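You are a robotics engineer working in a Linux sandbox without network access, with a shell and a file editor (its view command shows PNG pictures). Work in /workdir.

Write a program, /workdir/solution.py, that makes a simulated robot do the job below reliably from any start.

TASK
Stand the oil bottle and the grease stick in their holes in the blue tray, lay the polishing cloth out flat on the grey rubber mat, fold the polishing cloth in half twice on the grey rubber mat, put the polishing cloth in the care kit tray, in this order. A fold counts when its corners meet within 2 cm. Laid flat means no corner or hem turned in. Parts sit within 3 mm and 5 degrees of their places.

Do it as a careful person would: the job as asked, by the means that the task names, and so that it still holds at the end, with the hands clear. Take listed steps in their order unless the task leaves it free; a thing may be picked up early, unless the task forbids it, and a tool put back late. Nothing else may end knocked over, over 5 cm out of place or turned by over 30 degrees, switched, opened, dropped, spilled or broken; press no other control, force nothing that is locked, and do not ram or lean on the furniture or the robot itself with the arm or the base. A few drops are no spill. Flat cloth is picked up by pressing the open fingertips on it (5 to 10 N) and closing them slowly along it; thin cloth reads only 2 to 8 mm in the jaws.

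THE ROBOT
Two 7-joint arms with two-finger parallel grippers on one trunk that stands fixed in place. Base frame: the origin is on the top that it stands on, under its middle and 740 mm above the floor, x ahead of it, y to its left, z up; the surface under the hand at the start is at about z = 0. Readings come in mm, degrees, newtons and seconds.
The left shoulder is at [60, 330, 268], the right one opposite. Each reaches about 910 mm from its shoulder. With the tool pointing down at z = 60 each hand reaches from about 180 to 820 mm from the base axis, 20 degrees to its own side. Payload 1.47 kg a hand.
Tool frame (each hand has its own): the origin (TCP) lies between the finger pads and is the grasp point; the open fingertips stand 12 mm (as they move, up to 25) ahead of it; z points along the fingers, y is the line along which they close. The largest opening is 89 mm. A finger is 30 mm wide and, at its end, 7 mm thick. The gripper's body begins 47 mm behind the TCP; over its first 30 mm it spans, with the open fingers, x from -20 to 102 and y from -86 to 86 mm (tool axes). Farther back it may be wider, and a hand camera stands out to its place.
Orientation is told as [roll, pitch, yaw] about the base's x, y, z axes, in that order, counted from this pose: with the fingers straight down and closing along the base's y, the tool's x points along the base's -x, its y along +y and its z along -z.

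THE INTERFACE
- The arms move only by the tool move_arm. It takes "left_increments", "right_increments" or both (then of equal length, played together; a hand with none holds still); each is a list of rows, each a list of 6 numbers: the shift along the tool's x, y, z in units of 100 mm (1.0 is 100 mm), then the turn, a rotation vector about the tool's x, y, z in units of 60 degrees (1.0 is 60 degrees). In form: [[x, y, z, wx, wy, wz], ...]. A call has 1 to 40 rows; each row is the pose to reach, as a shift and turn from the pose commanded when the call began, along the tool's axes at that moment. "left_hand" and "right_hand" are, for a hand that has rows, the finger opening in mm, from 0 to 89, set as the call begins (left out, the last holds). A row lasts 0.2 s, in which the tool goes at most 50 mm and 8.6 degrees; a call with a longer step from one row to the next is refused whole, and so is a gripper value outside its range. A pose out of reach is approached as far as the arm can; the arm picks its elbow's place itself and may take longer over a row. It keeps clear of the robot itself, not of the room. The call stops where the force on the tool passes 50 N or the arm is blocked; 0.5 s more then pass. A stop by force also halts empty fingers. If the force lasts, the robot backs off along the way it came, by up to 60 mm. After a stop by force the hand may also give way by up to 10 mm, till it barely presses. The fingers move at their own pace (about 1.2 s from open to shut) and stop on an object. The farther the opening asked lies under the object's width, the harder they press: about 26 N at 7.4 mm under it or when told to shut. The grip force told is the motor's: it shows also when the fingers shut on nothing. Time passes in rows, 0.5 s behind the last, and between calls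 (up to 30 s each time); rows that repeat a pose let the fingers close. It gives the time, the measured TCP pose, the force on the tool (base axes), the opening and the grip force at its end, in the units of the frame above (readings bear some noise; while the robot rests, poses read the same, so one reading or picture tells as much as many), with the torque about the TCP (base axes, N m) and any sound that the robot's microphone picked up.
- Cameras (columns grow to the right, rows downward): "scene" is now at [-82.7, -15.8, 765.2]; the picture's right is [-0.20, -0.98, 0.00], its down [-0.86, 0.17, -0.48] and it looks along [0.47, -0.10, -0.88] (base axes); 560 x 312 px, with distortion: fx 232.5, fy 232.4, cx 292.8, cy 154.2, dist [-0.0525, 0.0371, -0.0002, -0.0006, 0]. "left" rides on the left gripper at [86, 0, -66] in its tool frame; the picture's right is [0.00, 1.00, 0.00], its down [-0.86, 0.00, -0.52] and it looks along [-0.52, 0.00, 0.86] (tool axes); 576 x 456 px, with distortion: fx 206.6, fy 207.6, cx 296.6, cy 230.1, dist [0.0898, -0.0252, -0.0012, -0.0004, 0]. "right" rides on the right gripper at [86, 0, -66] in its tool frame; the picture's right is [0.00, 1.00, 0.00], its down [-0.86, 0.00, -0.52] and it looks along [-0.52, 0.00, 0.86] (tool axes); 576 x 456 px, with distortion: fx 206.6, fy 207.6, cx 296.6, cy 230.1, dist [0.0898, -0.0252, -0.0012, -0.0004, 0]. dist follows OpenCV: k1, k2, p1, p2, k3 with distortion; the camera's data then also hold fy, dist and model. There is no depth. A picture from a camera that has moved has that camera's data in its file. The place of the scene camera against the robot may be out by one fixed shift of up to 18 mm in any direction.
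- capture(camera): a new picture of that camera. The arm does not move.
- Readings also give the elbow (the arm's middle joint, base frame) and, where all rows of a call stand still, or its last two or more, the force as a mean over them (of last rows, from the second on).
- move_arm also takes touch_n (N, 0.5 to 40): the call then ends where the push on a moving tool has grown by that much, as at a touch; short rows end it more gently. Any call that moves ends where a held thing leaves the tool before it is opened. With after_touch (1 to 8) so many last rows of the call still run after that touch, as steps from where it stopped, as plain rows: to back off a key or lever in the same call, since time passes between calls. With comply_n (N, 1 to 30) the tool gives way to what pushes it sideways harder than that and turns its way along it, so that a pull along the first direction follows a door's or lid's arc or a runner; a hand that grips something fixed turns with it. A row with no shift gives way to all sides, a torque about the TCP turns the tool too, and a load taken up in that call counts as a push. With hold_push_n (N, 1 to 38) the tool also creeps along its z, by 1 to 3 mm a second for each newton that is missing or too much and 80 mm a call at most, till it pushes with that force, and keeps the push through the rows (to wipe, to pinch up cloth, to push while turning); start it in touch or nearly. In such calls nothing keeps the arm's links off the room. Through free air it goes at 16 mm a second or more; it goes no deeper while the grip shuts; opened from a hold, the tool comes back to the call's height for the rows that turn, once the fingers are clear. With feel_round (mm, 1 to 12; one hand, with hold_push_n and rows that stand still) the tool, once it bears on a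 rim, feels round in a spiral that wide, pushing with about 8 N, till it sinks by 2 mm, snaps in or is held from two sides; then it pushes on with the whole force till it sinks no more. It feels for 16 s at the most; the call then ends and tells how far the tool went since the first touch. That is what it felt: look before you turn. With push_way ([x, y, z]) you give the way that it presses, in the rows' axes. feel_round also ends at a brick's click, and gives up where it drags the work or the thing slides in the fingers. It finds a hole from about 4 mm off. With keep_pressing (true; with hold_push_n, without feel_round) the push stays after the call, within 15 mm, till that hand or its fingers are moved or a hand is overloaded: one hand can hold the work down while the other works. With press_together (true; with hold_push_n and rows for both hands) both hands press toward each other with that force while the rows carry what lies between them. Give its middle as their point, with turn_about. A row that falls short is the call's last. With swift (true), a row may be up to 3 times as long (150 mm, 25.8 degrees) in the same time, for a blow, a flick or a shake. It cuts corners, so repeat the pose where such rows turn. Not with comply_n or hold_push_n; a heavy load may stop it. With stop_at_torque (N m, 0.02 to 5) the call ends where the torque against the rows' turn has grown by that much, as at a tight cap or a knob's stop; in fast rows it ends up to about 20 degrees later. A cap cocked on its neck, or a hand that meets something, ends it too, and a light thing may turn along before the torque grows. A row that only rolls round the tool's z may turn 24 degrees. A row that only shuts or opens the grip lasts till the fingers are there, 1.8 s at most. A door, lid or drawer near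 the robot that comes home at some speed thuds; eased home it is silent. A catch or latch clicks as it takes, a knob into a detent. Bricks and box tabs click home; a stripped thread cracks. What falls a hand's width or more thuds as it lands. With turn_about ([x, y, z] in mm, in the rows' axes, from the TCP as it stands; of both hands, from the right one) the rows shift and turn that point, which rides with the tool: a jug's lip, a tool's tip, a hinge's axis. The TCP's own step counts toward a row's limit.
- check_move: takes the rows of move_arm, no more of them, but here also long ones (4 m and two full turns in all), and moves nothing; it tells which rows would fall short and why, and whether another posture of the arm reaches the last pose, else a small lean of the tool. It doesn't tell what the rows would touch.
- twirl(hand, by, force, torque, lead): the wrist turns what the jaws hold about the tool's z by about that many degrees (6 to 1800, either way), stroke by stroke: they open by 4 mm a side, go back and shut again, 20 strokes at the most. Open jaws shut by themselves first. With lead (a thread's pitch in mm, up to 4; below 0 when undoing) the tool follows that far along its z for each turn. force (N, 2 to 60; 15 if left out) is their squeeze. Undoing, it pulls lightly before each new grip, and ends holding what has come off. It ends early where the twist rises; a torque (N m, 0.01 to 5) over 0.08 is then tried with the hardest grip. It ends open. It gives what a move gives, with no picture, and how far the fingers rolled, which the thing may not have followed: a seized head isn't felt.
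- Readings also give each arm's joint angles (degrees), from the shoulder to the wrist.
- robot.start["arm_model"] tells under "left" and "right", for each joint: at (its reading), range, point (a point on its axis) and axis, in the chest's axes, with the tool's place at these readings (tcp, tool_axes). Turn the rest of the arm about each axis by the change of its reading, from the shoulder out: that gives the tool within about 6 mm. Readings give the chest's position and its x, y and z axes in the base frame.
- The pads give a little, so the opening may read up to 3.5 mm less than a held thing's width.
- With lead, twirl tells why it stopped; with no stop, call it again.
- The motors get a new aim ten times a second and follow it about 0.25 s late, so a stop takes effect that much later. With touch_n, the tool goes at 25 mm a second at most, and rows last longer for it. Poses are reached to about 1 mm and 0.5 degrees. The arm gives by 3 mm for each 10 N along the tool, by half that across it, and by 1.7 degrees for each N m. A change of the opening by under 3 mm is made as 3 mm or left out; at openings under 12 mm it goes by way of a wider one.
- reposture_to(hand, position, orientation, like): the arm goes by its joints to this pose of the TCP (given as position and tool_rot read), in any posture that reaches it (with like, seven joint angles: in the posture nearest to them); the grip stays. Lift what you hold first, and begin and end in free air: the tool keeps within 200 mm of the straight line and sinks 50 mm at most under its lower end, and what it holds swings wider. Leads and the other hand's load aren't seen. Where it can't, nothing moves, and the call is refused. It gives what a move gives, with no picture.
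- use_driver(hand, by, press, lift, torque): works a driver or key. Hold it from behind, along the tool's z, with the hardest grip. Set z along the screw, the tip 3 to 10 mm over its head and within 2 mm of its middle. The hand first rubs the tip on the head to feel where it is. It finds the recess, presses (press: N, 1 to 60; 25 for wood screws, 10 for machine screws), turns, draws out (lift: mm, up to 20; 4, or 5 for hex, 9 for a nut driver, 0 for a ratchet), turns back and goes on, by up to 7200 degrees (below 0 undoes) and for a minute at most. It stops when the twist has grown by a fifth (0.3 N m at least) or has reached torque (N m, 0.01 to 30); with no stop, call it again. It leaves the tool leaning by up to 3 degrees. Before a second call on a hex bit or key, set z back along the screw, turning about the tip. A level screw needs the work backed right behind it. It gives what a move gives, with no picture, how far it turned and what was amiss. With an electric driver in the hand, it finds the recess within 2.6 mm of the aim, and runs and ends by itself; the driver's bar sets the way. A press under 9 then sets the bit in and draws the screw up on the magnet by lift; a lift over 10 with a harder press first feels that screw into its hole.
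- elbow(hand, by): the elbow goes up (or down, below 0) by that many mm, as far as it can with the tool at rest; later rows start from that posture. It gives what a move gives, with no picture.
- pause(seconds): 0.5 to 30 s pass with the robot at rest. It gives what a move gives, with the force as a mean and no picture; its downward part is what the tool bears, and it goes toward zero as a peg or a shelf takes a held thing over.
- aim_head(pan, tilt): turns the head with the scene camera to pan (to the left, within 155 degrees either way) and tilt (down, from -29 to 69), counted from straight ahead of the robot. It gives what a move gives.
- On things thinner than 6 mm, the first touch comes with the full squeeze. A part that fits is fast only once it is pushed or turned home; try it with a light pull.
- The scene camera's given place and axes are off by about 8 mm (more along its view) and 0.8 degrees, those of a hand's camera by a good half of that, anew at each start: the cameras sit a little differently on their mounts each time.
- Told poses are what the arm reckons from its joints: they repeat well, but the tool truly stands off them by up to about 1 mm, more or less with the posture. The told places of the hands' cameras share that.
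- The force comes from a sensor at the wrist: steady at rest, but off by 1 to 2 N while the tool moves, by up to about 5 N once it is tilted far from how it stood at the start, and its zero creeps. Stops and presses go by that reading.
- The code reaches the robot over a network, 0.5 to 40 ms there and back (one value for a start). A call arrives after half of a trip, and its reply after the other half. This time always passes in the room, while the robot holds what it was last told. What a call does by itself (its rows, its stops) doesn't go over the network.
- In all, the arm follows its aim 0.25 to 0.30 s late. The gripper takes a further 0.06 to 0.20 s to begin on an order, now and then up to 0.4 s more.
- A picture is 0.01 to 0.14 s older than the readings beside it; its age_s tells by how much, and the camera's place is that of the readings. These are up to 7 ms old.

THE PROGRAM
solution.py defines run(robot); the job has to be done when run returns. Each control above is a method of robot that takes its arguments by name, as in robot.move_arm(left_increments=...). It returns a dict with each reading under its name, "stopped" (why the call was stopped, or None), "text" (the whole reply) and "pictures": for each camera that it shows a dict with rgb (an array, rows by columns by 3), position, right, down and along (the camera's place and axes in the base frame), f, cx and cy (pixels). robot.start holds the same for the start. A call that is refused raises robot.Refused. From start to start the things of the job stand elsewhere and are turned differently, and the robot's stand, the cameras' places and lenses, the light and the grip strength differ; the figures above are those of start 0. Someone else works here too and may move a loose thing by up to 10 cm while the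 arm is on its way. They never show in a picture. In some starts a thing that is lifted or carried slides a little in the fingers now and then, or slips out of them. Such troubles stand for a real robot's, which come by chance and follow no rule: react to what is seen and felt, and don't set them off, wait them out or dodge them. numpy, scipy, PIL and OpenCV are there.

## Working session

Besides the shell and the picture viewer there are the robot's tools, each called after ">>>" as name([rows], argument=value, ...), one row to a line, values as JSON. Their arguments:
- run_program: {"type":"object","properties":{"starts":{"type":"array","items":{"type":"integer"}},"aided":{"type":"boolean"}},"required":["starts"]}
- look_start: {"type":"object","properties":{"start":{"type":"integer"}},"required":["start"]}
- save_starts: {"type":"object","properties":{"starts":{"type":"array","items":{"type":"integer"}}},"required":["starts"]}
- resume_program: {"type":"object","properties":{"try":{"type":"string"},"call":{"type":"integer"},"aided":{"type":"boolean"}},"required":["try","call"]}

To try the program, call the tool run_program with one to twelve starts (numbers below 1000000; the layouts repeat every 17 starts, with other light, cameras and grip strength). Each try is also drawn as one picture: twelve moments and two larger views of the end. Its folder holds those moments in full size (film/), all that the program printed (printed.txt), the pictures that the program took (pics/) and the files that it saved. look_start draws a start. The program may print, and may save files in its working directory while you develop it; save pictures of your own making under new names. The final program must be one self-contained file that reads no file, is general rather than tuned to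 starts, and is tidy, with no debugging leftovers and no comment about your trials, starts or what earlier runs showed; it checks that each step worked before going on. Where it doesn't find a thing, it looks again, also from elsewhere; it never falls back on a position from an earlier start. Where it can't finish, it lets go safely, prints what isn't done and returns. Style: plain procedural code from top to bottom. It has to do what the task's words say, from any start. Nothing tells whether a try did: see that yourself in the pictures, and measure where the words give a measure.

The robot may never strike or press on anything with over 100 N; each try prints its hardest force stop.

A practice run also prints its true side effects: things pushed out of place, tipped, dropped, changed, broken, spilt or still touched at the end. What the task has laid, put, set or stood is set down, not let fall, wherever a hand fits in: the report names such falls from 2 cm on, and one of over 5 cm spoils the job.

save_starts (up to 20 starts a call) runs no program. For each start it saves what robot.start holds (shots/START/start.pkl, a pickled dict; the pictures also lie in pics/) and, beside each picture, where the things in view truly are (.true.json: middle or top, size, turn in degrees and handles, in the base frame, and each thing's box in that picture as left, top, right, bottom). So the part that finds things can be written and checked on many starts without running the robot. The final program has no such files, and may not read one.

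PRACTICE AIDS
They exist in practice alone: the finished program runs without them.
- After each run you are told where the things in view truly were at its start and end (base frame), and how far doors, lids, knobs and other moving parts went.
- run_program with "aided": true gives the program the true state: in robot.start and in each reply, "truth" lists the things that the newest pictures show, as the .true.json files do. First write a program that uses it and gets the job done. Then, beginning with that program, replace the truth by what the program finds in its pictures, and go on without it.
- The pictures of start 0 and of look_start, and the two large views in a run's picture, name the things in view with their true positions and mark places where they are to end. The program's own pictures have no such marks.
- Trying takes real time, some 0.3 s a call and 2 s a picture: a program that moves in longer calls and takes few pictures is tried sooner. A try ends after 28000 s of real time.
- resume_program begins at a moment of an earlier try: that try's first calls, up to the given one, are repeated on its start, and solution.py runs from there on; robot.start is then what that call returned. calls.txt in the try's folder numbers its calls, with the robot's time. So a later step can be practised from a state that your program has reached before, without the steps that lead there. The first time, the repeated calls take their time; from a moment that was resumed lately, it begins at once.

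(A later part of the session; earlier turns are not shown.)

```bash
cd /workdir; grep -n "deep\|PINCH_FOLDED\|def wipe_top" -A0 dev/x5.py | head -20; sed -n '/def wipe_top_layer/,/^def [a-z_]*(/p' dev/x5.py | head -50; grep -n "INTO_BAY =\|PINCH_FOLDED =" old/src_087/*.py; sed -n '/def draw_into_bay/,/^def stow/p' old/src_087/p4_fold.py; cat dev/d2.py | head -40
```

```text
81:def wipe_top_layer(corners):
--
96:    deep = VARIANT() % 2
97:    PINCH_FOLDED[:] = [(34, 62), (45, 62), (56, 62), (56, 46), (56, 32), (56, 18), (56, 0)] if deep else [(36, 54), (48, 54), (48, 40), (48, 27), (48, 14), (48, 0)]
--
101:    say("DRAWN %s" % ("deep" if deep else "shallow"))
def wipe_top_layer(corners):
    peeks("fold2")
    F = frame(); c = layers_true()[:, :2] @ F.T
    need = np.clip(c[:3].max(0) - (0, 4) - c[3], 0, 20)
    if length(need) > 2:
        wipe((c[3] - 45) @ F, (need + 3.5 * unit(need)) @ F)
        say("WIPED %s" % need.round())
    if true_corners()[:, 2].max() > 12:
        pat(layers_true()[3, :2], *F); say("PATTED")
    peek_top("wiped")
    G["loose"] = None
def VARIANT():
    return int(G["robot"].start["right_position"][0] * 10) if START is None else START
_dib = draw_into_bay
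def draw_into_bay(edge, inward):
old/src_087/p0_head.py:42:PINCH_FOLDED = [(36, 54), (44, 54), (44, 38), (44, 25), (44, 14), (44, 0)]
old/src_087/p0_head.py:54:INTO_BAY = [(215, 56), (150, 56), (70, 46), (20, 32), (0, 22)]
def draw_into_bay(edge, inward):
    """Take the folded cloth by the middle of its last fold, and draw it low over the tray's wall."""
    entry = way_into_bay()
    end = bay_middle() + (104 - PINCH_FOLDED[-1][0]) * entry
    tips = [at(edge + 20 * inward, 40), *way_along([step for step in INTO_BAY if step[0] <= max((end - edge) @ entry, 0)], end, -entry)]
    turns = np.r_[0, np.full(len(tips) - 1, wrap(bearing(-entry) - bearing(inward)))]
    grips = {"left": (edge, inward, best_yaw("left", tips, bearing(inward) + 90 + turns))}
    hover_for_pinch(grips, PINCH_FOLDED)
    close_on(grips, {"left": capture("left")}, 16, 4 * LAYER, PINCH_FOLDED)
    G["body"] = unit(inward - entry)
    move({"left": poses_along("left", tips, yaw_now("left") + turns)}, step=20, rest=1)
    release(["left"], 45)
    move({"left": [shifted("left", 70 * UP)]})
    G["cloth"], G["body"] = bay_middle(), -entry


def wipe_top_layer(corners):
    """Stroke the top layer toward the hems at the loose corners: it will creep back as it goes over the tray's wall."""
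    edge = corners[np.argmax(corners @ (G["body"] + G["loose"]))] - 35 * G["loose"]
    spot = at(edge - 60 * G["body"], MAT_Z)
    hand, yaw = min(itertools.product(HANDS, bearing(G["body"]) + np.array([-90, 90])),
                    key=lambda choice: strain(choice[0], spot) + yaw_cost(choice[0], [spot], [choice[1]]))
    smooth({hand: (edge, -G["body"], yaw)}, WIPE)
    G["loose"] = None


def in_bay(outline):
    return np.abs(local(outline, bay_middle(), G["tray"][1])).max() < BAY / 2 + 6


def stow_cloth():
import sys,re,glob,numpy as np
np.set_printoptions(precision=0,suppress=True,linewidth=200)
C=lambda l: np.array(eval(re.search(r'C (\[\[.*?\]\])',l).group(1)),float)
for f in [x for a in sys.argv[1:] for x in sorted(glob.glob('/workdir/runs/%s/log.txt'%a))]:
    L=open(f).read().split('\n')
    for b in [i for i,l in enumerate(L) if l.startswith('# DRAWN')]:
        p=max(i for i,l in enumerate(L[:b]) if l.startswith('# pinched'))
        a=max(i for i,l in enumerate(L[:p]) if l.startswith('>> on_one_level'))
        inward=np.array(re.findall(r'\[ *(\S+) +(\S+?) *\]',L[a])[1],float); inward=np.round(inward/.7)*.7071
        o=np.array(re.findall(r'\( *(-?\d+) +(-?\d+) z *(\d+)\)',L[p]),float); c=C(L[p]); x=c[:,:2]@inward
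        import itertools
        order=min(itertools.permutations(range(4)),key=lambda k:np.std(x[list(k)]-o[:,0])+np.abs(c[list(k),2]-o[:,2]).sum())
        s='';x0=None
        for l in L[a:b]:
            m=re.match(r'  [\d.]+ (\S+) .* C \[\[',l)
            if not m: continue
            x=C(l)[list(order),:2]@inward
            if x0 is None: x0=x
            g=float(re.findall(r' g([\d.]+)/',l)[0]); F=np.array(re.search(r'F\[(.*?)\]',l).group(1).split(),float)
            if abs(x-x0).max()<60: s+=' g%.0f%s'%(g,str((x-x0).round().astype(int).tolist()).replace(' ',''))
            else: s+=' |%s'%str((x-x0-(x-x0)[2]).round().astype(int).tolist()).replace(' ','')
        print(f.split('/')[-2],(x0-x0[2]).round(),re.sub(r'( \S+)\1+',r'\1',s))
```

```bash
cd /workdir; cat src/p1_sight.py
```

```text
# ---------------------------------------------------------------- pictures

def camera_frame(picture, mount):
    axes = picture["told_axes"]
    return picture["told_place"] + axes @ mount[:3], axes @ turn(mount[3:])


def prepared(shot, camera):
    """A picture with its camera's mount and colour cast corrected."""
    picture = dict(shot, camera=camera, told_place=np.array(shot["position"], float),
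                   told_axes=np.c_[shot["right"], shot["down"], shot["along"]])
    picture["place"], picture["axes"] = camera_frame(picture, G["mount"][camera])
    picture["rgb"] = shot["rgb"].astype(np.float32) * G["gain"][camera].astype(np.float32)
    k1, k2, _, _, k3 = shot["dist"]
    r2 = np.arange(1, 6, 0.05)
    picture["widest"] = r2[np.argmax(np.r_[1 + 3 * k1 * r2 + 5 * k2 * r2 ** 2 + 7 * k3 * r2 ** 3, 0][1:] < 0.2)]
    return picture


def capture(camera):
    return prepared(G["robot"].capture(camera=camera)["pictures"][camera], camera)


def project(picture, points):
    x, y, z = np.moveaxis((points - picture["place"]) @ picture["axes"], -1, 0)
    x, y = x / np.maximum(z, 1e-3), y / np.maximum(z, 1e-3)
    k1, k2, p1, p2, k3 = picture["dist"]
    seen = x * x + y * y < picture["widest"]
    r2 = np.minimum(x * x + y * y, picture["widest"])
    radial = 1 + r2 * (k1 + r2 * (k2 + r2 * k3))
    column = picture["f"] * (x * radial + 2 * p1 * x * y + p2 * (r2 + 2 * x * x)) + picture["cx"]
    row = picture["fy"] * (y * radial + p1 * (r2 + 2 * y * y) + 2 * p2 * x * y) + picture["cy"]
    return np.where(seen, [row, column], -1e4)


def ramp(value, low, high):
    return np.clip((value - low) / (high - low), 0, 1)


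def layer(picture, name):
    """How much each pixel has of a colour, 0 to 1, or its plain brightness."""
    if name not in picture:
        r, g, b = np.moveaxis(cv2.GaussianBlur(picture["rgb"], (0, 0), 0.6), -1, 0)
        total = r + g + b + 30
        plain = ramp((np.maximum(np.maximum(r, g), b) - np.minimum(np.minimum(r, g), b)) / total, 0.11, 0.07)
        picture.update(
            seen=np.ones_like(r), light=(r + g + b) / 3, redness=r,
            green=ramp((g - r) / total, 0.07, 0.12) * ramp((b - g) / total, 0.06, 0.03),
            grey=plain * ramp(g, 65, 85) * ramp(g, 215, 185),
            white=plain * ramp(g, 80, 120),
            black=ramp(g - r, 22, 12) * ramp(b - r, 25, 15) * ramp(np.maximum(r, g), 115, 85),
            red=ramp((r - g) / total, 0.12, 0.34),
            yellow=ramp((g - b) / total, 0.06, 0.19) * ramp((r - g) / total, 0.24, 0.17) * ramp(r - g, -12, 2),
            blue=ramp((b - r) / total, 0.25, 0.33) * ramp((g - r) / total, 0.10, 0.15) * ramp(b - g, 5, 20),
            sky=ramp((b - g) / total, 0.02, 0.06) * ramp(b, 55, 90)
            * ramp((b - r) / total, 0.06, 0.10) * ramp((b - r) / total, 0.33, 0.26))
    return picture[name]


def colour(picture, name, points):
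    return map_coordinates(layer(picture, name), project(picture, points), order=1)


def grid(middle, half, cell):
    steps = np.arange(-half, half + cell / 2, cell)
    return np.stack(np.meshgrid(middle[0] + steps, middle[1] + steps, indexing="ij"), -1)


def look_down(hand, target, height, turned=None):
    """Take a picture with the hand's camera from above a place."""
    if turned is None:
        now = yaw_and_lean(hand, *pose_of(hand))[0]
        turned = np.clip(wrist_turn(hand, target, now), 30, 330)
        turned = min(turned + np.arange(-180, 181, 30), key=lambda t: abs(t - turned) / 30 + 99 * (not 30 <= t <= 330)
                     + view_cost(hand, target, height, azimuth(hand, target) + SIDE[hand] * t))
    yaw = azimuth(hand, target) + SIDE[hand] * turned
    travel({hand: tip_pose(hand, view_tip(target, height, yaw), yaw)}, grip=89, exact=False)
    return capture(hand)


def view_tip(target, height, yaw):
    return at(target[:2] + (70 - 0.4 * height) * way(yaw), height)


def view_cost(hand, target, height, yaw):
    tip = view_tip(target, height, yaw)
    hindrance = sum(max(260 - length(tip[:2] - 50 * way(yaw) - pose_of(h)[0][:2]), 0) for h in G["holding"])
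    return strain(hand, tip) / 3 + yaw_cost(hand, [tip], [yaw]) + hindrance / 5


def survey():
    travel({})
    G["survey"] = capture("scene")
    return G["survey"]


def search_pictures(hands, first=None):
    """Pictures for a search: where the thing was last, from the head, then from all over the table."""
    if first is not None:
        yield look_down(min(hands, key=lambda hand: strain(hand, at(first, 280))), first, 280)
    yield survey()
    for angle, hand in itertools.product((-10, -45, 30), hands):
        yield look_down(hand, G["shoulder"][hand][:2] + 400 * way(SIDE[hand] * angle), 300)
    yield look_down("left", G["shoulder"]["left"][:2] + 620 * way(-5), 280)


def best_rectangle(picture, middle, half, z, size, bands, cell, angles):
    """The rectangle that best shows each colour in its band, which is counted outward from the edge."""
    ground = grid(middle, half, cell)
    maps = [colour(picture, name, at(ground, z)).astype(np.float32) for name, _, _ in bands]
    stamp = grid((0, 0), cell * np.ceil((length(size) / 2 + 30) / cell), cell)
    best = (-1, None, None)
    for angle in angles:
        outside = (np.abs(local(stamp, (0, 0), angle)) - np.divide(size, 2)).max(-1)
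        score = 0
        for image, (_, inner, outer) in zip(maps, bands):
            band = ramp(outside, inner - cell / 2, inner + cell / 2) * ramp(outside, outer + cell / 2, outer - cell / 2)
            score += cv2.filter2D(image, -1, np.float32(band / band.sum()), borderType=cv2.BORDER_CONSTANT)
        if score.max() / len(bands) > best[0]:
            best = (score.max() / len(bands), ground.reshape(-1, 2)[score.argmax()], float(angle))
    return best


# ---------------------------------------------------------------- the mat, and the cameras' mounts

def rough_mat(picture, middle, half):
    bands = [("grey", -400, -6), ("grey", -22, -6), ("green", 4, 16)]
    return best_rectangle(picture, middle, half, MAT_Z, MAT_SIZE, bands, 5, range(0, 180, 2))


def mat_edges(picture, middle, angle):
    """Sight lines, in camera axes, to points on the mat's edges, and the side each belongs to."""
    across = np.arange(-18, 18.1, 0.25)
    points, sides = [], []
    for side in range(4):
        out, along = way(angle + 90 * side), way(angle + 90 * side + 90)
        for s in np.linspace(-0.46, 0.46, 40) * MAT_SIZE[1 - side % 2]:
            line = at(middle + s * along + np.outer(MAT_SIZE[side % 2] / 2 + across, out), MAT_Z)
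            pixels = project(picture, line).T
            pixel = np.clip(36 / max(length(pixels[-1] - pixels[0]), 1e-3) / 0.25, 2, 14)
            slope = gaussian_filter1d(colour(picture, "redness", line), 0.7 * pixel, order=1)
            k = int(np.argmin(slope))
            inside, outside = k - int(3 * pixel), k + int(3 * pixel)
            if inside < 0 or outside >= len(line) or colour(picture, "seen", line).min() < 1:
                continue
            if colour(picture, "grey", line[[inside]]) > 0.8 and colour(picture, "green", line[[outside]]) > 0.8:
                points.append(line[k])
                sides.append(side)
    return unit((np.reshape(points, (-1, 3)) - picture["place"]) @ picture["axes"]), np.array(sides, int)


def fit_mat(pictures, middle, angle):
    """Fit the mat's place and the cameras' mounts together to the edges in several pictures."""
    cameras = sorted({picture["camera"] for picture in pictures})

    def mount(x, camera):
        return x[3 + 6 * cameras.index(camera):][:6]

    def misses(x):
        out = [mount(x, camera) / np.repeat([25, 1.5] if camera == "scene" else [6, 0.7], 3) for camera in cameras]
        for picture, (rays, sides) in zip(pictures, edges):
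            place, axes = camera_frame(picture, mount(x, picture["camera"]))
            rays = rays @ axes.T
            distance = (MAT_Z - place[2]) / rays[:, 2]
            hit = place[:2] + distance[:, None] * rays[:, :2]
            off = ((hit - x[:2]) * way(x[2] + 90 * sides).T).sum(1) - np.take(MAT_SIZE, sides % 2) / 2
            out.append(off * -rays[:, 2] * picture["f"] / distance / 0.5)
        return np.concatenate(out)

    x = np.r_[middle, angle, np.concatenate([G["mount"][camera] for camera in cameras])]
    for _ in range(3):
        for picture in pictures:
            picture["place"], picture["axes"] = camera_frame(picture, mount(x, picture["camera"]))
        edges = [mat_edges(picture, x[:2], x[2]) for picture in pictures]
        x = least_squares(misses, x, loss="soft_l1").x
    if sum(len(sides) for _, sides in edges) < 50 * len(cameras) or np.median(np.abs(misses(x))) > 1:
        raise RuntimeError("the mat's edges were not seen well")
    G["mount"].update({camera: mount(x, camera) for camera in cameras})
    G["mat"] = (x[:2], x[2])


def balance(picture, middle):
    """Take the mat's grey as the camera's measure of colour."""
    spots = at(grid(middle, 150, 15).reshape(-1, 2), MAT_Z)
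    pixels = project(picture, spots[colour(picture, "grey", spots) > 0.8]).round().astype(int)
    if pixels.shape[1] > 20:
        G["gain"][picture["camera"]] *= np.array([130, 135, 140]) / np.median(picture["rgb"][tuple(pixels)], 0)


def find_mat():
    for first in search_pictures(HANDS):
        score, first_middle, angle = rough_mat(first, (400, 100), 650)
        if score > 0.62:
            break
    else:
        raise RuntimeError("the mat was not found")
    pictures, middle = [], first_middle
    for hand in ("right", "left"):
        pictures.append(look_down(hand, middle, 310, 130))
        _, middle, angle = rough_mat(pictures[-1], middle, 330)
        balance(pictures[-1], middle)
        corners = [middle + a * 150 * way(angle) + b * 130 * way(angle + 90) for a in (-1, 1) for b in (-1, 1)]
        corners.sort(key=lambda corner: abs(length(corner - G["shoulder"][hand][:2]) - 460))
        pictures += [look_down(hand, corners[0], 210, 40), look_down(hand, corners[1], 130, 220)]
    if first["camera"] == "scene":
        balance(first, first_middle)
        G["mount"]["scene"][:3] += first["told_axes"].T @ at(middle - first_middle, 0)
        pictures.append(first)
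    fit_mat(pictures, middle, angle)


# ---------------------------------------------------------------- the tray

def fit_hole(picture, near, radius, reach):
    """The best round rim of this radius near a place, dark inside: its contrast and its middle."""
    spokes = way(np.arange(0, 360, 7.5)).T
    for half, cell in ((reach, 1.5), (1.5, 0.25)):
        middles = grid(near, half, cell).reshape(-1, 1, 2)
        inner, outer = (colour(picture, "light", at(middles + r * spokes, STRIP_Z)) for r in (radius - 1.2, radius + 2))
        contrast = np.sqrt(np.clip((outer - inner) / (outer + 5), 0, 0.6)).mean(1)
        contrast *= colour(picture, "black", at(middles + (radius + 3) * spokes, STRIP_Z)).mean(1) > 0.6
        near = middles[contrast.argmax(), 0]
    return contrast.max(), near


def fit_tray(picture, near):
    """The tray's middle and the direction from its hole strip to its bay, or None."""
    bands = [("blue", -5, 0), ("green", 4, 14)]
    _, middle, angle = best_rectangle(picture, near, 330, TRAY_Z, TRAY_SIZE, bands, 4, range(0, 180, 3))
    score, middle, angle = best_rectangle(picture, middle, 210, TRAY_Z, TRAY_SIZE, bands, 1.5, angle + np.arange(-3, 3.1))
    strip = grid((0, 0), 20, 5).reshape(-1, 2) * (1, 5)
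    ends = [at(middle - (STRIP_OFFSET + strip[:, :1]) * way(a) + strip[:, 1:] * way(a + 90), STRIP_Z)
            for a in (angle + 90, angle - 90)]
    dark = [colour(picture, "black", end).mean() for end in ends]
    return (middle, angle + (90, -90)[np.argmax(dark)]) if score > 0.5 and max(dark) > 0.25 else None


def tell_holes(picture, middle, angle):
    """Which end of the strip has which part's hole, told by their sizes, or None."""
    def contrasts(ends):
        return [fit_hole(picture, middle - STRIP_OFFSET * way(angle) + end * HOLE_OFFSET * way(angle + 90),
                         part["hole"], 9)[0] for end, part in zip(ends, PARTS.values())]
    ends = max(((1, -1), (-1, 1)), key=lambda ends: sum(contrasts(ends)))
    return dict(zip(PARTS, ends)) if min(contrasts(ends)) > 0.3 else None


def find_tray():
    bands = [("blue", -400, -5), ("green", 8, 25)]
    for picture in search_pictures(["left"], G["tray"] and G["tray"][0]):
        score, near, _ = best_rectangle(picture, G["shoulder"]["left"][:2] + (250, 0), 620, TRAY_Z / 2, TRAY_SIZE,
                                        bands, 6, range(0, 180, 6))
        if score > 0.45:
            if picture["camera"] == "scene" or length(picture["place"][:2] - near) > 200:
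                picture = look_down("left", near, 280)
            tray = fit_tray(picture, near)
            G["hole end"] = G["hole end"] or tray and tell_holes(picture, *tray)
            if tray and G["hole end"]:
                G["tray"], G["tray picture"] = tray, picture
                G["stowed"] = {name: hole_of(name) for name in G["stowed"]}
                return
    raise RuntimeError("the tray was not found")


def hole_of(name):
    middle, angle = G["tray"]
    return middle - STRIP_OFFSET * way(angle) + G["hole end"][name] * HOLE_OFFSET * way(angle + 90)


# ---------------------------------------------------------------- finding the bottle and the stick

def ground_height(points):
    height = np.where(beyond_mat(points) < 0, MAT_Z, 0.0)
    if G["tray"]:
        on_strip = local(points, *G["tray"])[..., 0] < -STRIP_OFFSET + 30
        height = np.where(beyond_tray(points) < 0, np.where(on_strip, STRIP_Z, TRAY_FLOOR), height)
    return height


def part_match(picture, part, foot, axis, lowest=0):
    """Draw the part over the picture: how well its colours agree, and how much table shows round it."""
    across = unit(np.cross(axis, (0.1, 0.2, 1.0)))
    spokes = way(np.arange(0, 360, 15)).T @ [across, np.cross(axis, across)]
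    level = (picture["place"] - foot) @ axis
    rings = sorted((ring for ring in part["outline"] if ring[2] > lowest), key=lambda ring: -abs(ring[0] + ring[2] - 2 * level))
    hulls = project(picture, np.array([np.r_[foot + max(z0, lowest) * axis + r0 * spokes, foot + z1 * axis + r1 * spokes]
                                       for z0, r0, z1, r1, _ in rings])).transpose(1, 2, 0)
    low, high = np.floor(hulls.min((0, 1))).astype(int), np.ceil(hulls.max((0, 1))).astype(int)
    margin = 3 + (high - low).min() // 4
    if (low < -margin).any() or (high >= np.add(picture["rgb"].shape[:2], margin)).any() or (high - low).max() > 330:
        return 0, 0
    low, high = np.maximum(low - margin, 0), np.minimum(high + margin, picture["rgb"].shape[:2])
    box = np.s_[low[0]:high[0], low[1]:high[1]]
    drawing = np.zeros((*(3 * (high - low)), 3), np.uint8)
    for hull, ring in zip(hulls, rings):
        corners = np.int32(((hull - low)[:, ::-1] * 3 + 1) * 16)
        cv2.fillConvexPoly(drawing, cv2.convexHull(corners), [255 * (c == ring[4]) for c in part["colours"]], shift=4)
    drawing = cv2.GaussianBlur(cv2.resize(drawing, tuple((high - low)[::-1]), interpolation=cv2.INTER_AREA) / 255, (0, 0), 0.7)
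    whole = drawing.sum(-1)
    around = (1 - whole) / (1 - whole).sum()
    agreement = []
    for k, name in enumerate(part["colours"]):
        drawn, shown = drawing[..., k], layer(picture, name)[box]
        if name in ("white", "black"):
            # These two count outside the drawing only where the ground has little of them.
            shown = shown * np.maximum(np.minimum(2 * whole, 1), 1 - 4 * (shown * around).sum())
        slack = 0.02 * whole.sum() + 4
        agreement.append((2 * (drawn * shown).sum() + slack) / ((drawn ** 2).sum() + (shown ** 2).sum() + slack))
    table = np.max([layer(picture, name)[box] for name in ("green", "grey", "blue")], 0)
    return np.prod(agreement) ** (1 / len(agreement)), (table * around).sum()


def part_pose(part, x):
    """A foot and an axis: of a part standing at x, y, or lying there toward a third number's bearing."""
    if len(x) == 2:
        return at(x, ground_height(x)), UP
    axis = at(way(x[2]), 0)
    return at(x[:2], ground_height(x[:2]) + part["width"] / 2) - part["key height"] * axis, axis


def climb(quality, x):
    """The best quality near a first guess, and where it is."""
    simplex = np.vstack([x, x + np.diag([3, 3, 8][:len(x)])])
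    result = minimize(lambda x: -quality(x), x, method="Nelder-Mead",
                      options=dict(initial_simplex=simplex, xatol=0.1, fatol=0.01))
    return -result.fun, result.x


def fit_upright(picture, name, foot, lowest=0):
    """An upright part whose foot is at a known height: its quality of match and its place."""
    return climb(lambda x: part_match(picture, PARTS[name], at(x, foot[2]), UP, lowest)[0], foot[:2])


def sightings(picture, name, near=(400, 50), reach=700):
    """What may be the part, standing or lying, best first: each its quality of match, foot and axis."""
    part = PARTS[name]
    spots = grid(near, reach, 3)
    reachable = (spots[..., 0] > 30) & (np.minimum(*(length(spots - G["shoulder"][hand][:2]) for hand in HANDS)) < 820)
    found = []
    for lying in (False, True):
        height = part["width"] / 2 if lying else part["key height"]
        mask = reachable & (colour(picture, part["colours"][0], at(spots, ground_height(spots) + height)) > 0.5)
        _, _, stats, middles = cv2.connectedComponentsWithStats(np.uint8(mask))
        for middle in middles[(stats[:, 4] > 8) & (stats[:, 4] < 700)]:
            spot = spots[0, 0] + 3 * middle[::-1]
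            tries = [np.r_[spot, angle] for angle in range(0, 360, 20)] if lying else [spot]
            x = max(tries, key=lambda x: part_match(picture, part, *part_pose(part, x))[0])
            agreement, table = part_match(picture, part, *part_pose(part, x))
            if agreement > 0.3 and table > 0.3:
                quality, x = climb(lambda x: part_match(picture, part, *part_pose(part, x))[0] - 0.03 * lying, x)
                # The tray's blue floor dulls the match.
                found.append((quality + 0.08 * (ground_height(x[:2]) == TRAY_FLOOR), *part_pose(part, x)))
    return sorted(found, key=lambda sighting: -sighting[0]) + [(0, None, None)]


def nearer_hand(place):
    return min(HANDS, key=lambda hand: strain(hand, at(place, 100)) + length(place[:2] - G["shoulder"][hand][:2]) / 10)


def look_aslant(hand, place):
    """A picture that shows the side of what stands at a place. From above, a black cap looks like a hole."""
    return look_down(hand, place[:2] + 100 * way(azimuth(hand, place) - SIDE[hand] * 30), 190, 150)


def find_part(name):
    """A part's foot and axis. What is not seen plainly gets a closer look."""
    looked_at = []
    for picture in search_pictures(("right", "left")):
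        for quality, foot, axis in sightings(picture, name)[:3]:
            if 0.45 < quality < 0.88 and all(length(foot - place) > 60 for place in looked_at):
                looked_at.append(foot)
                quality, foot, axis = sightings(look_aslant(nearer_hand(foot), foot), name, foot[:2], 130)[0]
            if quality >= 0.86:
                return foot, axis
    raise RuntimeError("the %s was not found" % name)


# ---------------------------------------------------------------- the cloth's outline

def cloth_outline(picture, near, half, z=MAT_Z + 1, cell=1.0):
    """The edge of the largest yellow patch, anticlockwise, with a point to each mm."""
    ground = grid(near, half, cell)
    yellow = cv2.GaussianBlur(colour(picture, "yellow", at(ground, z)), (0, 0), 0.8) > 0.5
    contours = cv2.findContours(np.uint8(yellow), cv2.RETR_EXTERNAL, cv2.CHAIN_APPROX_NONE)[0]
    contour = max(contours, key=cv2.contourArea, default=None)
    if contour is None or cv2.contourArea(contour) * cell ** 2 < 4000:
        return None
    points = ground[0, 0] + cell * contour[:, 0, ::-1]
    points = gaussian_filter1d(points[::1 if area(points) > 0 else -1], 1.5, axis=0, mode="wrap")
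    run = np.r_[0, np.cumsum(length(np.roll(points, -1, 0) - points))]
    return np.stack([np.interp(np.arange(0, run[-1]), run, np.r_[x, x[0]]) for x in points.T], 1)


def area(outline):
    x, y = outline.T
    return (x @ np.roll(y, -1) - y @ np.roll(x, -1)) / 2


def box_of(outline):
    """The corners, anticlockwise, of the smallest rectangle round an outline."""
    box = cv2.boxPoints(cv2.minAreaRect(np.float32(outline))).astype(float)
    return box[::1 if area(box) > 0 else -1]


def inward_of(outline, reach=12):
    along = unit(np.roll(outline, -reach, 0) - np.roll(outline, reach, 0))
    return along[:, ::-1] * (-1, 1)


def bends(outline):
    """How sharply the outline turns at each point; above zero at a tip."""
    before, after = outline - np.roll(outline, 30, 0), np.roll(outline, -30, 0) - outline
    return gaussian_filter1d(wrap(bearing(after.T) - bearing(before.T)), 2, mode="wrap")


def tips_of(picture, outline):
    """The outline's tips that are in plain view, in order. A tip's fault is how unlike a flat corner it looks."""
    outside = at(outline - 7 * inward_of(outline, 4), MAT_Z)
    free = sum(colour(picture, name, outside) for name in ("green", "grey"))
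    bend = bends(outline)
    tips = []
    for k in np.flatnonzero((bend > 35) & (bend == maximum_filter1d(bend, 41, mode="wrap"))):
        runs = [(k + sign * np.arange(10, 60)) % len(outline) for sign in (1, -1)]
        if min(free[run].mean() for run in runs) > 0.5:
            (_, along_a), (_, along_b) = lines = [line_through(outline[run]) for run in runs]
            blunt = length(meeting(*lines) - outline[k])
            tips.append({"index": k, "place": meeting(*lines) if blunt < 15 else outline[k], "inward": unit(along_a + along_b),
                         "fault": blunt + 2 * max(waviness(outline[run]) for run in runs) + 20 * abs(along_a @ along_b)})
    return tips


def line_through(points):
    along = np.linalg.svd(points - points.mean(0), full_matrices=False)[2][0]
    return points.mean(0), along * np.sign(along @ (points[-1] - points[0]))


def meeting(first, second):
    (a, along_a), (b, along_b) = first, second
    return a + np.linalg.lstsq(np.c_[along_a, -along_b], b - a, rcond=None)[0][0] * along_a


def waviness(points):
    middle, along = line_through(points)
    return np.abs(local(points, middle, bearing(along))[:, 1]).max()


def sides_of(corners):
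    return length(np.roll(corners, -1, 0) - corners)


def corners_of(outline):
    """Where the four straight sides of an outline meet, whatever its own corners do; None if it has no such sides."""
    box = box_of(outline)
    if area(outline) < 0.85 * area(box):
        return None
    runs = []
    for a, b in zip(box, np.roll(box, -1, 0)):
        along, depth = local(outline, a, bearing(b - a)).T
        runs.append(outline[(np.abs(along / length(b - a) - 0.5) < 0.36) & (depth < 50)])
    if min(map(len, runs)) < 50 or max(map(waviness, runs)) > 9:
        return None
    return np.array([meeting(line_through(runs[k - 1]), line_through(runs[k])) for k in range(4)])


def corner_seen(picture, corner, inward):
    """Where the hems at a corner would meet, and by how much the cloth differs from a flat corner there."""
    outline, axes = cloth_outline(picture, corner, 140), bearing(inward) - 45
    points = local(np.empty((0, 2)) if outline is None else outline, corner, axes)
    hems = [points[(np.abs(points[:, 1 - k] - 58) < 16) & (np.abs(points[:, k]) < 22), k] for k in (0, 1)]
    if min(map(len, hems)) < 20:
        raise RuntimeError("the cloth is no longer where it was")
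    offset = np.array([np.median(hem) for hem in hems])
    near = points[length(points - offset) < 70] - offset
    depth, aside = local(near, (0, 0), 45).T
    blunt = np.ptp(aside[depth < depth.min() + 6]) - 14
    fault = max(length(near[depth.argmin()]), blunt, np.abs(near[near.max(1) < 42].min(1)).max(initial=0))
    return corner + offset @ [way(axes), way(axes + 90)], fault


def tip_near(picture, guess, inward, reach):
    """The cloth's tip nearest to a guess that points much the same way, or None."""
    outline = cloth_outline(picture, guess, reach + 110)
    tips = [] if outline is None else tips_of(picture, outline)
    places = [tip["place"] for tip in tips if length(tip["place"] - guess) < reach and tip["inward"] @ inward > 0.4]
    return min(places, key=lambda place: length(place - guess), default=None)


def look_at_cloth(hand, near, height=320):
    picture = look_down(hand, near, height)
    return picture, cloth_outline(picture, near, 420)


def find_cloth():
    """A picture from above the cloth's middle, and its outline there."""
    rough = (cloth_outline(picture, (380, 50), 650, 10, 3) for picture in search_pictures(HANDS))
    for near in itertools.chain([G["cloth"]], (None if o is None else box_of(o).mean(0) for o in rough)):
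        for _ in range(0 if near is None else 3):
            picture, outline = look_at_cloth(nearer_hand(near), near)
            if outline is None:
                break
            G["cloth"] = box_of(outline).mean(0)
            if length(G["cloth"] - near) < 40:
                return picture, outline
            near = G["cloth"]
    raise RuntimeError("the cloth was not found")
```

```bash
cd /workdir; cat dev/d1.py; sed -n '/def bare_lower_hem/,/^def lay_down/p' old/src_082/p4_fold.py; python3 dev/d1.py '082_start*' '084_start*' '086_start*' '087_start*' '088_start*' 2>&1 | cut -c1-220
```

```text
import sys,re,glob,numpy as np
np.set_printoptions(precision=0,suppress=True,linewidth=200)
for f in [x for a in sys.argv[1:] for x in sorted(glob.glob('/workdir/runs/%s/log.txt'%a))]:
    L=open(f).read().split('\n')
    i1=[i for i,l in enumerate(L) if l.startswith('# FOLD1')]; i2=[i for i,l in enumerate(L) if l.startswith('# FOLD2')]
    for b in i2:
        a=max(i for i in i1 if i<b)
        C=lambda l: np.array(eval(re.search(r'C (\[\[.*?\]\])',l).group(1)),float)
        c0=C(L[a]); d=np.linalg.norm(c0[:,None,:2]-c0[None,:,:2],axis=-1)
        p=np.argsort(d[0])[:2]; q=[k for k in range(4) if k not in p]
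        # hems join neighbours
        hems=[(i,j) for i in p for j in q if abs(i-j) in (1,3)]
        hems.sort(key=lambda h:c0[list(h),2].sum()); B,T=hems
        u=c0[B[1],:2]-c0[B[0],:2]; u/=np.linalg.norm(u); v=u[::-1]*(1,-1)
        out=[]
        for l in L[a+1:b]:
            m=re.match(r'  [\d.]+ (\S+) .* C \[\[',l)
            if not m or 'hover' in m.group(1): continue
            c=C(l); g=re.findall(r' g([\d.]+)/',l)
            tb,tt=(np.linalg.norm(c[h[0]]-c[h[1]]) for h in (B,T))
            out.append((m.group(1).split('<')[0][:5],g,tb,tt,c))
        base=out[0][2]-out[0][3]
        print(f.split('/')[-2],'B %.0f T %.0f'%out[0][2:4],re.sub(' +',' ',L[b][8:75]))
        s=''
        for n,g,tb,tt,c in out:
            if n in('press',): continue
            if tb>150: s+=' %s%.0f:%.0f/%.0f'%(n[0],float(g[0]),out[0][2]-tb,out[0][3]-tt)
            elif c[:,2].max()>0: s+=' | %s z%s g%s'%(n[0],c[[B[0],B[1],T[0],T[1]],2],'/'.join(g)) if n=='lay_d' and c[:,2].min()>8 else ''
        print('    ',s)
def bare_lower_hem(grips, hand, gap):
    """Draw the upper hem back with flat fingertips, and rock them over onto the hem below.

    Fingers that close on the upper layer alone only drag it over the lower one.
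    """
    pitch = grips[hand][2]
    grips = {**grips, hand: slid(grips[hand], hem_ahead(hand, grips[hand], gap) - 6, 0)}
    press_down(grips, gap)
    grips = shift_pressed(grips, {**grips, hand: slid(grips[hand], 10)}, (gap, gap), (0.3, 0.6, 1, 1))
    more = hem_ahead(hand, grips[hand], gap) + 3
    if more > 14:
        raise RuntimeError("the hems do not lie together")
    grips = shift_pressed(grips, {**grips, hand: slid(grips[hand], more)}, (gap, gap), (0.5, 1))
    return shift_pressed(grips, {**grips, hand: slid(grips[hand], 0, pitch)}, (gap, gap), (0.3, 0.6, 1, 1, 1))


def lay_down(grips, stations):
082_start0 B 338 T 334 ( 0 0 z 5) ( 10 -1 z 6) ( 12 16 z 8) ( -6 18 z22) max 29 t506
      m46:0/0 m46:0/1 m46:0/1 m46:0/2 m46:0/6 m46:0/8 m47:0/9 m35:4/15 m23:13/26 m12:30/44 m3:36/54 m3:36/53
082_start1 B 334 T 326 ( 0 0 z 4) ( -6 42 z 8) ( 5 8 z12) ( -3 27 z24) max 43 t766
      m46:0/0 m46:2/1 m46:2/1 m46:2/1 m46:2/1 m46:2/3 m46:2/3 m47:2/3 m35:6/8 m24:14/17 m12:27/27 m3:37/36 m3:38/39
082_start10 B 335 T 334 ( 0 0 z 4) ( 1 7 z 4) ( 1 29 z 5) ( -5 18 z23) max 29 t419
      m46:0/0 m46:0/-1 m46:0/-1 m46:0/-1 m46:0/4 m46:0/4 m47:0/5 m34:5/10 m25:15/19 m11:31/32 m3:35/38 m2:36/40
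082_start2 B 302 T 336 ( 0 0 z 4) ( -4 13 z 4) (-13 44 z 6) ( 5 16 z16) max 46 t593
      m46:0/0 m46:0/1 m46:0/6 m46:0/7 m47:1/7 m34:5/14 m25:15/23 m14:27/36 m9:31/42 m3:37/49
082_start6 B 336 T 335 ( 0 0 z 4) ( 48 53 z 4) ( 67 117 z 4) ( 11 9 z 8) max 135 t47
      m46:0/0 m46:1/1 m46:1/1 m46:1/5 m46:1/7 m46:1/7 m34:1/13 m22:6/24 m13:9/30 m2:11/38 m2:11/38
082_start7 B 335 T 331 ( 0 0 z 4) (-12 9 z 4) (-28 2 z 5) ( -7 7 z 8) max 28 t462
      m46:0/0 m46:0/4 m46:0/8 m46:1/14 m47:1/14 m35:6/19 m25:17/29 m12:28/41 m3:35/48 m3:39/51
082_start9 B 333 T 336 ( 0 0 z 4) ( 18 -1 z 4) ( 14 -101 z12) ( 13 -105 z12) max 106 t
      m46:0/0 m44:-0/9 m44:-0/9 m44:-0/9 m44:-0/11 m44:-0/11 m44:-0/11 m36:2/13 m24:6/22 m12:7/31 m3:7/38 m3:8/39
084_start11 B 338 T 336 ( 0 0 z 4) (-10 -2 z 4) ( 5 -8 z 9) ( 2 4 z14) max 17 t418
      m46:0/0 m46:0/0 m46:0/0 m46:0/0 m46:7/0 m46:11/0 m47:11/0 m34:17/7 m25:25/17 m11:38/30 m3:45/36 m3:50/41
084_start12 B 329 T 331 ( 0 0 z 6) ( 11 -2 z10) ( 13 -1 z11) ( 2 1 z16) max 14 t508
      m46:0/0 m46:1/2 m46:1/2 m46:1/2 m46:3/9 m46:4/10 m46:4/12 m34:9/18 m24:21/27 m10:33/41 m4:38/46 m4:39/47
084_start13 B 334 T 334 ( 0 0 z 4) (-10 11 z 4) ( 3 11 z 6) ( -6 17 z12) max 20 t649
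      m46:0/0 m47:0/0 m47:0/1 m47:-0/2 m47:-1/8 m47:-1/12 m41:-1/13 m33:7/20 m24:12/24 m11:24/36 m4:31/42 m3:32/44
084_start14 B 337 T 331 ( 0 0 z 4) ( 4 22 z 5) (-26 27 z 6) ( -1 17 z 7) max 38 t785
      m45:0/0 m46:0/1 m46:0/1 m46:0/5 m46:0/8 m46:1/8 m34:7/14 m25:15/23 m12:29/37 m4:35/42 m4:40/47
084_start4 B 312 T 335 ( 0 0 z 4) (-14 11 z 6) ( 1 12 z16) ( 4 -18 z17) max 36 t519
      m46:0/0 m46:0/2 m46:0/8 m46:1/12 m46:1/12 m36:5/15 m25:21/26 m12:33/39 m3:39/47 m2:40/50
084_start5 B 338 T 336 ( 0 0 z 4) (-71 79 z 4) (-56 -91 z 6) (-61 -95 z11) max 174 t52
      m46:0/0 m46:0/2 m47:0/2 m46:0/8 m46:0/13 m47:0/13 m27:19/27 m25:21/26 m12:31/38 m5:39/46 m3:39/47
084_start6 B 337 T 335 ( 0 0 z 5) ( 10 1 z 8) ( 14 6 z 9) ( 13 4 z10) max 16 t536
      m46:0/0 m46:0/0 m46:-0/0 m46:-0/8 m46:-0/10 m47:-0/10 m35:5/14 m25:16/22 m12:28/34 m4:36/41 m3:40/45
084_start8 B 334 T 337 ( 0 0 z 4) ( 11 -5 z 6) ( 13 1 z 9) ( 10 -4 z12) max 14 t460
      m46:0/0 m47:0/1 m46:-0/7 m47:0/14 m47:0/14 m36:6/18 m25:17/28 m12:29/39 m6:33/43 m5:33/42
084_start9 B 337 T 334 ( 0 0 z 4) ( 6 -4 z11) ( 10 -11 z15) ( 4 1 z18) max 18 t592
      m46:0/0 m46:-0/1 m46:-0/1 m46:-0/7 m46:1/9 m46:-0/9 m34:8/17 m25:19/24 m12:31/36 m4:36/42 m3:38/45
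086_start17 B 333 T 338 ( 0 0 z 4) ( 16 6 z 4) ( 19 4 z 8) ( 9 8 z10) max 20 t653
      m46:0/0 m46:0/1 m46:0/1 m46:1/8 m46:1/8 m47:1/8 m34:6/12 m24:14/21 m10:28/33 m4:35/40 m4:37/43
086_start18 B 337 T 335 ( 0 0 z 5) ( 8 -6 z 7) ( 6 -7 z14) ( 2 1 z19) max 15 t524
      m46:0/0 m46:0/0 m47:1/6 m46:1/8 m47:1/8 m36:11/15 m25:22/25 m12:36/38 m3:38/42 m3:38/42
086_start19 B 339 T 337 ( 0 0 z 4) ( 1 -13 z 4) ( 2 -20 z 5) ( -1 -2 z10) max 20 t465
      m46:0/0 m46:0/0 m47:0/0 m46:0/6 m46:-0/9 m47:0/11 m34:5/14 m24:15/22 m11:28/36 m4:36/44 m3:37/45
086_start22 B 334 T 336 ( 0 0 z 4) (-11 -4 z 5) ( 3 -9 z 9) ( -5 4 z 9) max 15 t552
      m46:0/0 m46:1/0 m46:8/0 m46:13/2 m46:13/1 m36:21/9 m26:33/24 m13:42/34 m5:47/40 m5:49/40
086_start24 B 338 T 334 ( 0 0 z 4) ( -6 11 z 4) ( 5 -1 z 5) ( -8 11 z10) max 18 t742
      m46:0/0 m46:0/4 m46:0/11 m46:0/12 m46:0/12 m35:5/15 m25:16/25 m12:29/39 m3:36/47 m3:36/48
086_start27 B 336 T 333 ( 0 0 z 4) ( 5 8 z 9) ( 8 11 z10) ( 4 2 z16) max 15 t908
      m46:0/0 m46:0/1 m46:0/1 m46:1/8 m46:1/12 m46:1/12 m35:9/18 m24:19/30 m11:31/44 m3:37/55 m2:40/57
086_start30 B 336 T 325 ( 0 0 z 4) ( -6 -2 z 4) ( 3 -6 z 5) ( -7 15 z29) max 33 t951
      m46:0/0 m46:0/1 m46:0/1 m46:0/5 m46:0/5 m47:0/8 m36:7/13 m24:18/22 m12:26/32 m3:35/41 m2:36/43
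086_start31 B 337 T 335 ( 0 0 z 4) ( -1 10 z 4) (-15 7 z 5) ( -9 22 z 9) max 24 t501
      m46:0/0 m46:0/0 m46:0/8 m46:-0/9 m46:0/9 m36:6/15 m23:20/28 m13:30/37 m4:38/45 m4:37/46
086_start32 B 339 T 337 ( 0 0 z 4) ( 3 -9 z 5) ( 6 -16 z 8) ( 1 -4 z10) max 18 t451
      m46:0/0 m46:0/1 m47:0/1 m46:0/1 m46:0/6 m46:0/9 m47:0/9 m36:3/12 m26:14/17 m12:28/33 m4:35/38 m3:36/40
086_start33 B 334 T 338 ( 0 0 z 4) (-15 1 z 4) ( 5 7 z 5) (-14 -3 z11) max 22 t512
      m46:0/0 m46:0/0 m46:0/0 m46:0/0 m46:0/9 m46:0/11 m47:0/11 m35:8/17 m25:20/25 m12:32/37 m4:33/42 m3:35/44
087_start100 B 336 T 334 r42 ( -5 -0 z 4) ( 0 -0 z 5) ( 4 1 z 7) ( -3 -1 z 9) max 10 
      m46:0/0 m46:0/0 m46:0/0 m46:1/5 m46:0/6 m46:1/7 m36:6/12 m23:20/26 m12:32/36 m4:35/40 m4:36/42
087_start101 B 337 T 335 r42 ( -3 -6 z 4) ( -2 4 z 8) ( 4 3 z 9) ( -4 -9 z14) max 15 
      m46:0/0 m46:0/1 m46:0/1 m46:0/1 m47:1/7 m46:1/9 m42:4/11 m36:5/12 m24:17/22 m11:30/36 m4:37/42 m4:37/43
087_start104 B 333 T 337 r42 ( -4 1 z 4) ( 2 -4 z 4) ( 2 2 z 5) ( 0 -5 z 8) max 8 t
      m46:0/0 m46:0/1 m46:0/8 m46:0/12 m47:0/12 m35:2/14 m23:14/24 m12:27/35 m3:36/44 m2:36/43
087_start107 B 332 T 337 r42 ( -7 -4 z 4) ( 3 -6 z 4) ( 4 10 z 4) (-14 4 z 7) max 20 
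      m46:0/0 m46:-0/0 m46:3/1 m46:6/1 m47:6/1 m34:15/9 m25:21/20 m10:39/41 m4:49/47 m2:56/50
087_start110 B 338 T 335 r35 ( -5 -3 z 4) ( 4 -3 z 4) ( 2 5 z11) ( -5 -5 z13) max 13 
      m46:0/0 m46:-0/0 m46:2/9 m46:2/13 m46:2/13 m36:4/16 m24:16/28 m13:30/41 m4:36/48 m3:38/49
087_start111 B 337 T 337 r35 ( -8 2 z 4) ( 3 2 z 4) ( 5 -4 z 5) ( 0 0 z11) max 14 
      m46:0/0 m46:0/1 m46:0/1 m46:-0/7 m46:-0/8 m47:-0/8 m34:5/15 m25:15/25 m12:29/37 m4:36/46 m3:38/48
088_start120 B 337 T 332 r42 ( -9 -2 z 4) ( 3 -3 z 4) ( 5 5 z11) (-13 -1 z14) max 19 
      m46:0/0 m44:0/7 m44:0/7 m44:0/7 m44:0/10 m44:0/14 m44:0/14 m36:5/15 m23:18/28 m12:30/40 m3:36/47 m3:37/49
088_start121 B 338 T 332 r42 ( -7 -3 z 4) ( 2 -1 z 8) ( 4 5 z10) ( -7 -12 z11) max 20 
      m46:0/0 m46:0/0 m46:0/7 m46:0/9 m47:0/10 m36:1/9 m23:15/22 m13:26/32 m3:39/43 m3:39/45
088_start123 B 337 T 334 r35 ( -9 9 z 8) ( 1 1 z14) ( 7 -9 z12) ( -5 -10 z22) max 24 
      m46:0/0 m47:0/0 m47:0/7 m47:0/7 m48:0/7 m37:8/13 m26:19/23 m13:32/36 m6:41/44 m5:41/44
088_start124 B 339 T 334 r42 ( -5 -4 z 4) ( 2 2 z 4) ( 4 3 z 7) ( -7 -4 z10) max 13 
      m46:0/0 m46:0/0 m46:0/0 m46:-0/7 m46:-0/8 m47:-0/8 m36:9/15 m23:23/27 m12:35/39 m5:38/43 m5:39/45
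088_start125 B 338 T 334 r35 ( -7 2 z 4) ( 3 2 z 4) ( 4 -3 z14) ( -2 1 z12) max 16 
      m46:0/0 m45:1/8 m44:1/13 m44:1/14 m45:1/14 m36:3/15 m23:14/24 m12:25/35 m5:32/41 m4:35/44
088_start126 B 338 T 335 r35 (-10 3 z 4) ( 2 -1 z 4) ( 9 -1 z 5) ( -9 1 z10) max 19 
      m46:0/0 m47:0/0 m47:0/0 m46:1/7 m46:1/9 m47:1/9 m36:6/13 m24:17/25 m12:30/37 m4:37/45 m4:40/47
088_start127 B 338 T 336 r35 ( -7 -4 z 4) ( 2 1 z 4) ( 4 4 z 5) ( -5 -8 z 9) max 16 
      m46:0/0 m47:0/0 m46:0/0 m46:0/7 m46:0/9 m47:-0/9 m32:12/18 m24:20/24 m12:36/41 m4:36/41 m4:38/43
088_start128 B 332 T 338 r42 (-10 1 z 4) ( 5 3 z 4) ( 5 -3 z 7) ( 4 -20 z11) max 26 
      m46:0/0 m46:-0/2 m46:-0/2 m46:-0/2 m46:-0/7 m46:-0/10 m47:-0/10 m34:3/13 m24:13/23 m12:25/34 m3:34/44 m3:37/46
088_start128 B 336 T 333 r42 ( -6 -1 z 4) ( 2 3 z 5) ( 4 -3 z 7) ( -1 -1 z16) max 13 
      m46:0/0 m46:0/0 m46:0/0 m46:0/0 m46:0/6 m46:0/6 m46:0/6 m36:5/12 m23:17/21 m11:30/31 m4:36/39 m3:42/43
088_start129 B 335 T 332 r35 ( -5 1 z 4) ( 2 0 z 4) ( 2 -1 z 6) ( 2 -2 z17) max 15 
      m46:0/0 m46:0/0 m46:-0/5 m46:-0/6 m46:-0/6 m35:3/9 m24:12/18 m12:27/30 m6:30/36 m4:36/38
088_start130 B 327 T 328 r42 ( 7 -32 z 4) ( -2 8 z 4) ( -6 24 z 4) (-23 20 z 8) max 60 
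      m46:0/0 m46:0/0 m46:1/5 m46:3/8 m46:3/9 m36:19/21 m25:22/20 m11:37/35 m5:40/42 m2:43/47
088_start130 B 335 T 334 r42 ( -9 3 z 4) ( 3 -1 z 4) ( 5 -1 z 5) ( -5 -0 z11) max 15 
      m46:0/0 m46:0/1 m46:0/2 m46:0/2 m46:-0/7 m46:0/8 m46:0/8 m35:3/10 m24:14/20 m12:25/30 m4:35/38 m4:39/42
088_start131 B 337 T 335 r35 ( -5 -7 z 4) ( 1 11 z 4) ( 5 -3 z 6) ( -4 -1 z 8) max 19 
      m46:0/0 m46:0/0 m47:0/0 m46:0/8 m47:0/11 m47:3/13 m36:8/16 m23:21/28 m8:43/52 m4:46/55 m3:48/57
```

```bash
cd /workdir; cat dev/load.py; ls runs/088_start121/*.pkl | tail -14; ls runs/087_start101/*.pkl | tail -14;  ls runs/086_start18/*.pkl | tail -8; cat dev/trace.py | head -80
```

```text
import pickle, json, glob, time, sys, os
for _f in sorted(glob.glob('/workdir/src/p[0-9]*.py')): exec(open(_f).read())
np.set_printoptions(precision=2, suppress=True, linewidth=200)
def fresh():
    G.update(mount={c: np.zeros(6) for c in ("left","right","scene")}, gain={c: np.ones(3) for c in ("left","right","scene")},
      shoulder={"left": np.array([60,330,268.]), "right": np.array([60,-330,268.])}, stowed={}, holding={})
fresh()
def shot(i):
    s=pickle.load(open('/workdir/shots/%d/start.pkl'%i,'rb'))
    t={}
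    for c in ('left','right','scene'):
        for x in json.load(open('/workdir/shots/%d/pics/000_%s.true.json'%(i,c)))['things'][::-1]: t[x['name']]=x
    return s,t
runs/088_start121/v038_r_hem_ahead-fold-see_to_cloth-wo.pkl
runs/088_start121/v039_r_look_at_cloth-find_cloth-fold.pkl
runs/088_start121/v040_l_hem_ahead-bare_lower_hem-fold-.pkl
runs/088_start121/v041_l_hem_ahead-bare_lower_hem-fold-.pkl
runs/088_start121/v042_l_look_at_cloth-find_cloth-even_.pkl
runs/088_start121/v043_l_top_layer_lag-top_layer_lag-ev.pkl
runs/088_start121/v044_l_top_layer_lag-top_layer_lag-ev.pkl
runs/088_start121/v045_l_find_tray-stow_cloth.pkl
runs/088_start121/v046_r_look_at_cloth-find_cloth-stow_.pkl
runs/088_start121/v047_l_draw_into_bay-draw_into_bay-st.pkl
runs/088_start121/v048_l_find_tray-stow_cloth.pkl
runs/088_start121/v049_l_look_at_cloth-find_cloth-stow_.pkl
runs/088_start121/v050_l_top_layer_lag-top_layer_lag-ev.pkl
runs/088_start121/v051_l_top_layer_lag-top_layer_lag-ev.pkl
runs/087_start101/v042_l_hem_ahead-bare_lower_hem-fold-.pkl
runs/087_start101/v043_l_hem_ahead-bare_lower_hem-fold-.pkl
runs/087_start101/v044_l_find_tray-stow_cloth.pkl
runs/087_start101/v045_l_look_at_cloth-find_cloth-stow_.pkl
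runs/087_start101/v046_r_peek_side-peeks-wipe_top_layer.pkl
runs/087_start101/v047_l_peek_top-peeks-wipe_top_layer.pkl
runs/087_start101/v048_l_peek_top-wipe_top_layer-stow_c.pkl
runs/087_start101/v049_l_draw_into_bay-draw_into_bay-st.pkl
runs/087_start101/v050_l_take_up-close_on-draw_into_bay.pkl
runs/087_start101/v051_l_peek_side-peeks-draw_into_bay-.pkl
runs/087_start101/v052_l_peek_top-peeks-draw_into_bay.pkl
runs/087_start101/v053_l_peek_top-draw_into_bay-stow_cl.pkl
runs/087_start101/v054_l_find_tray-stow_cloth.pkl
runs/087_start101/v055_l_look_at_cloth-find_cloth-stow_.pkl
runs/086_start18/v052_l_hem_ahead-bare_lower_hem-fold-.pkl
runs/086_start18/v053_l_hem_ahead-bare_lower_hem-fold-.pkl
runs/086_start18/v054_r_peek-see_to_cloth-worked.pkl
runs/086_start18/v055_l_find_tray-stow_cloth.pkl
runs/086_start18/v056_l_look_at_cloth-find_cloth-stow_.pkl
runs/086_start18/v057_l_draw_into_bay-stow_cloth-see_t.pkl
runs/086_start18/v058_l_find_tray-stow_cloth.pkl
runs/086_start18/v059_l_look_at_cloth-find_cloth-stow_.pkl
open_trace = "find_mat find_tray held_offset find_part relay_part insert_part stow_part tip_near smooth pinch_corners close_on in_reach pinch_edge drag_out trail_out plan_relay lay_flat shake_out stretch plan_fold fold hem_ahead edge_middle flatten stow_cloth pinch_top draw_into_bay on_one_level".split()
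```

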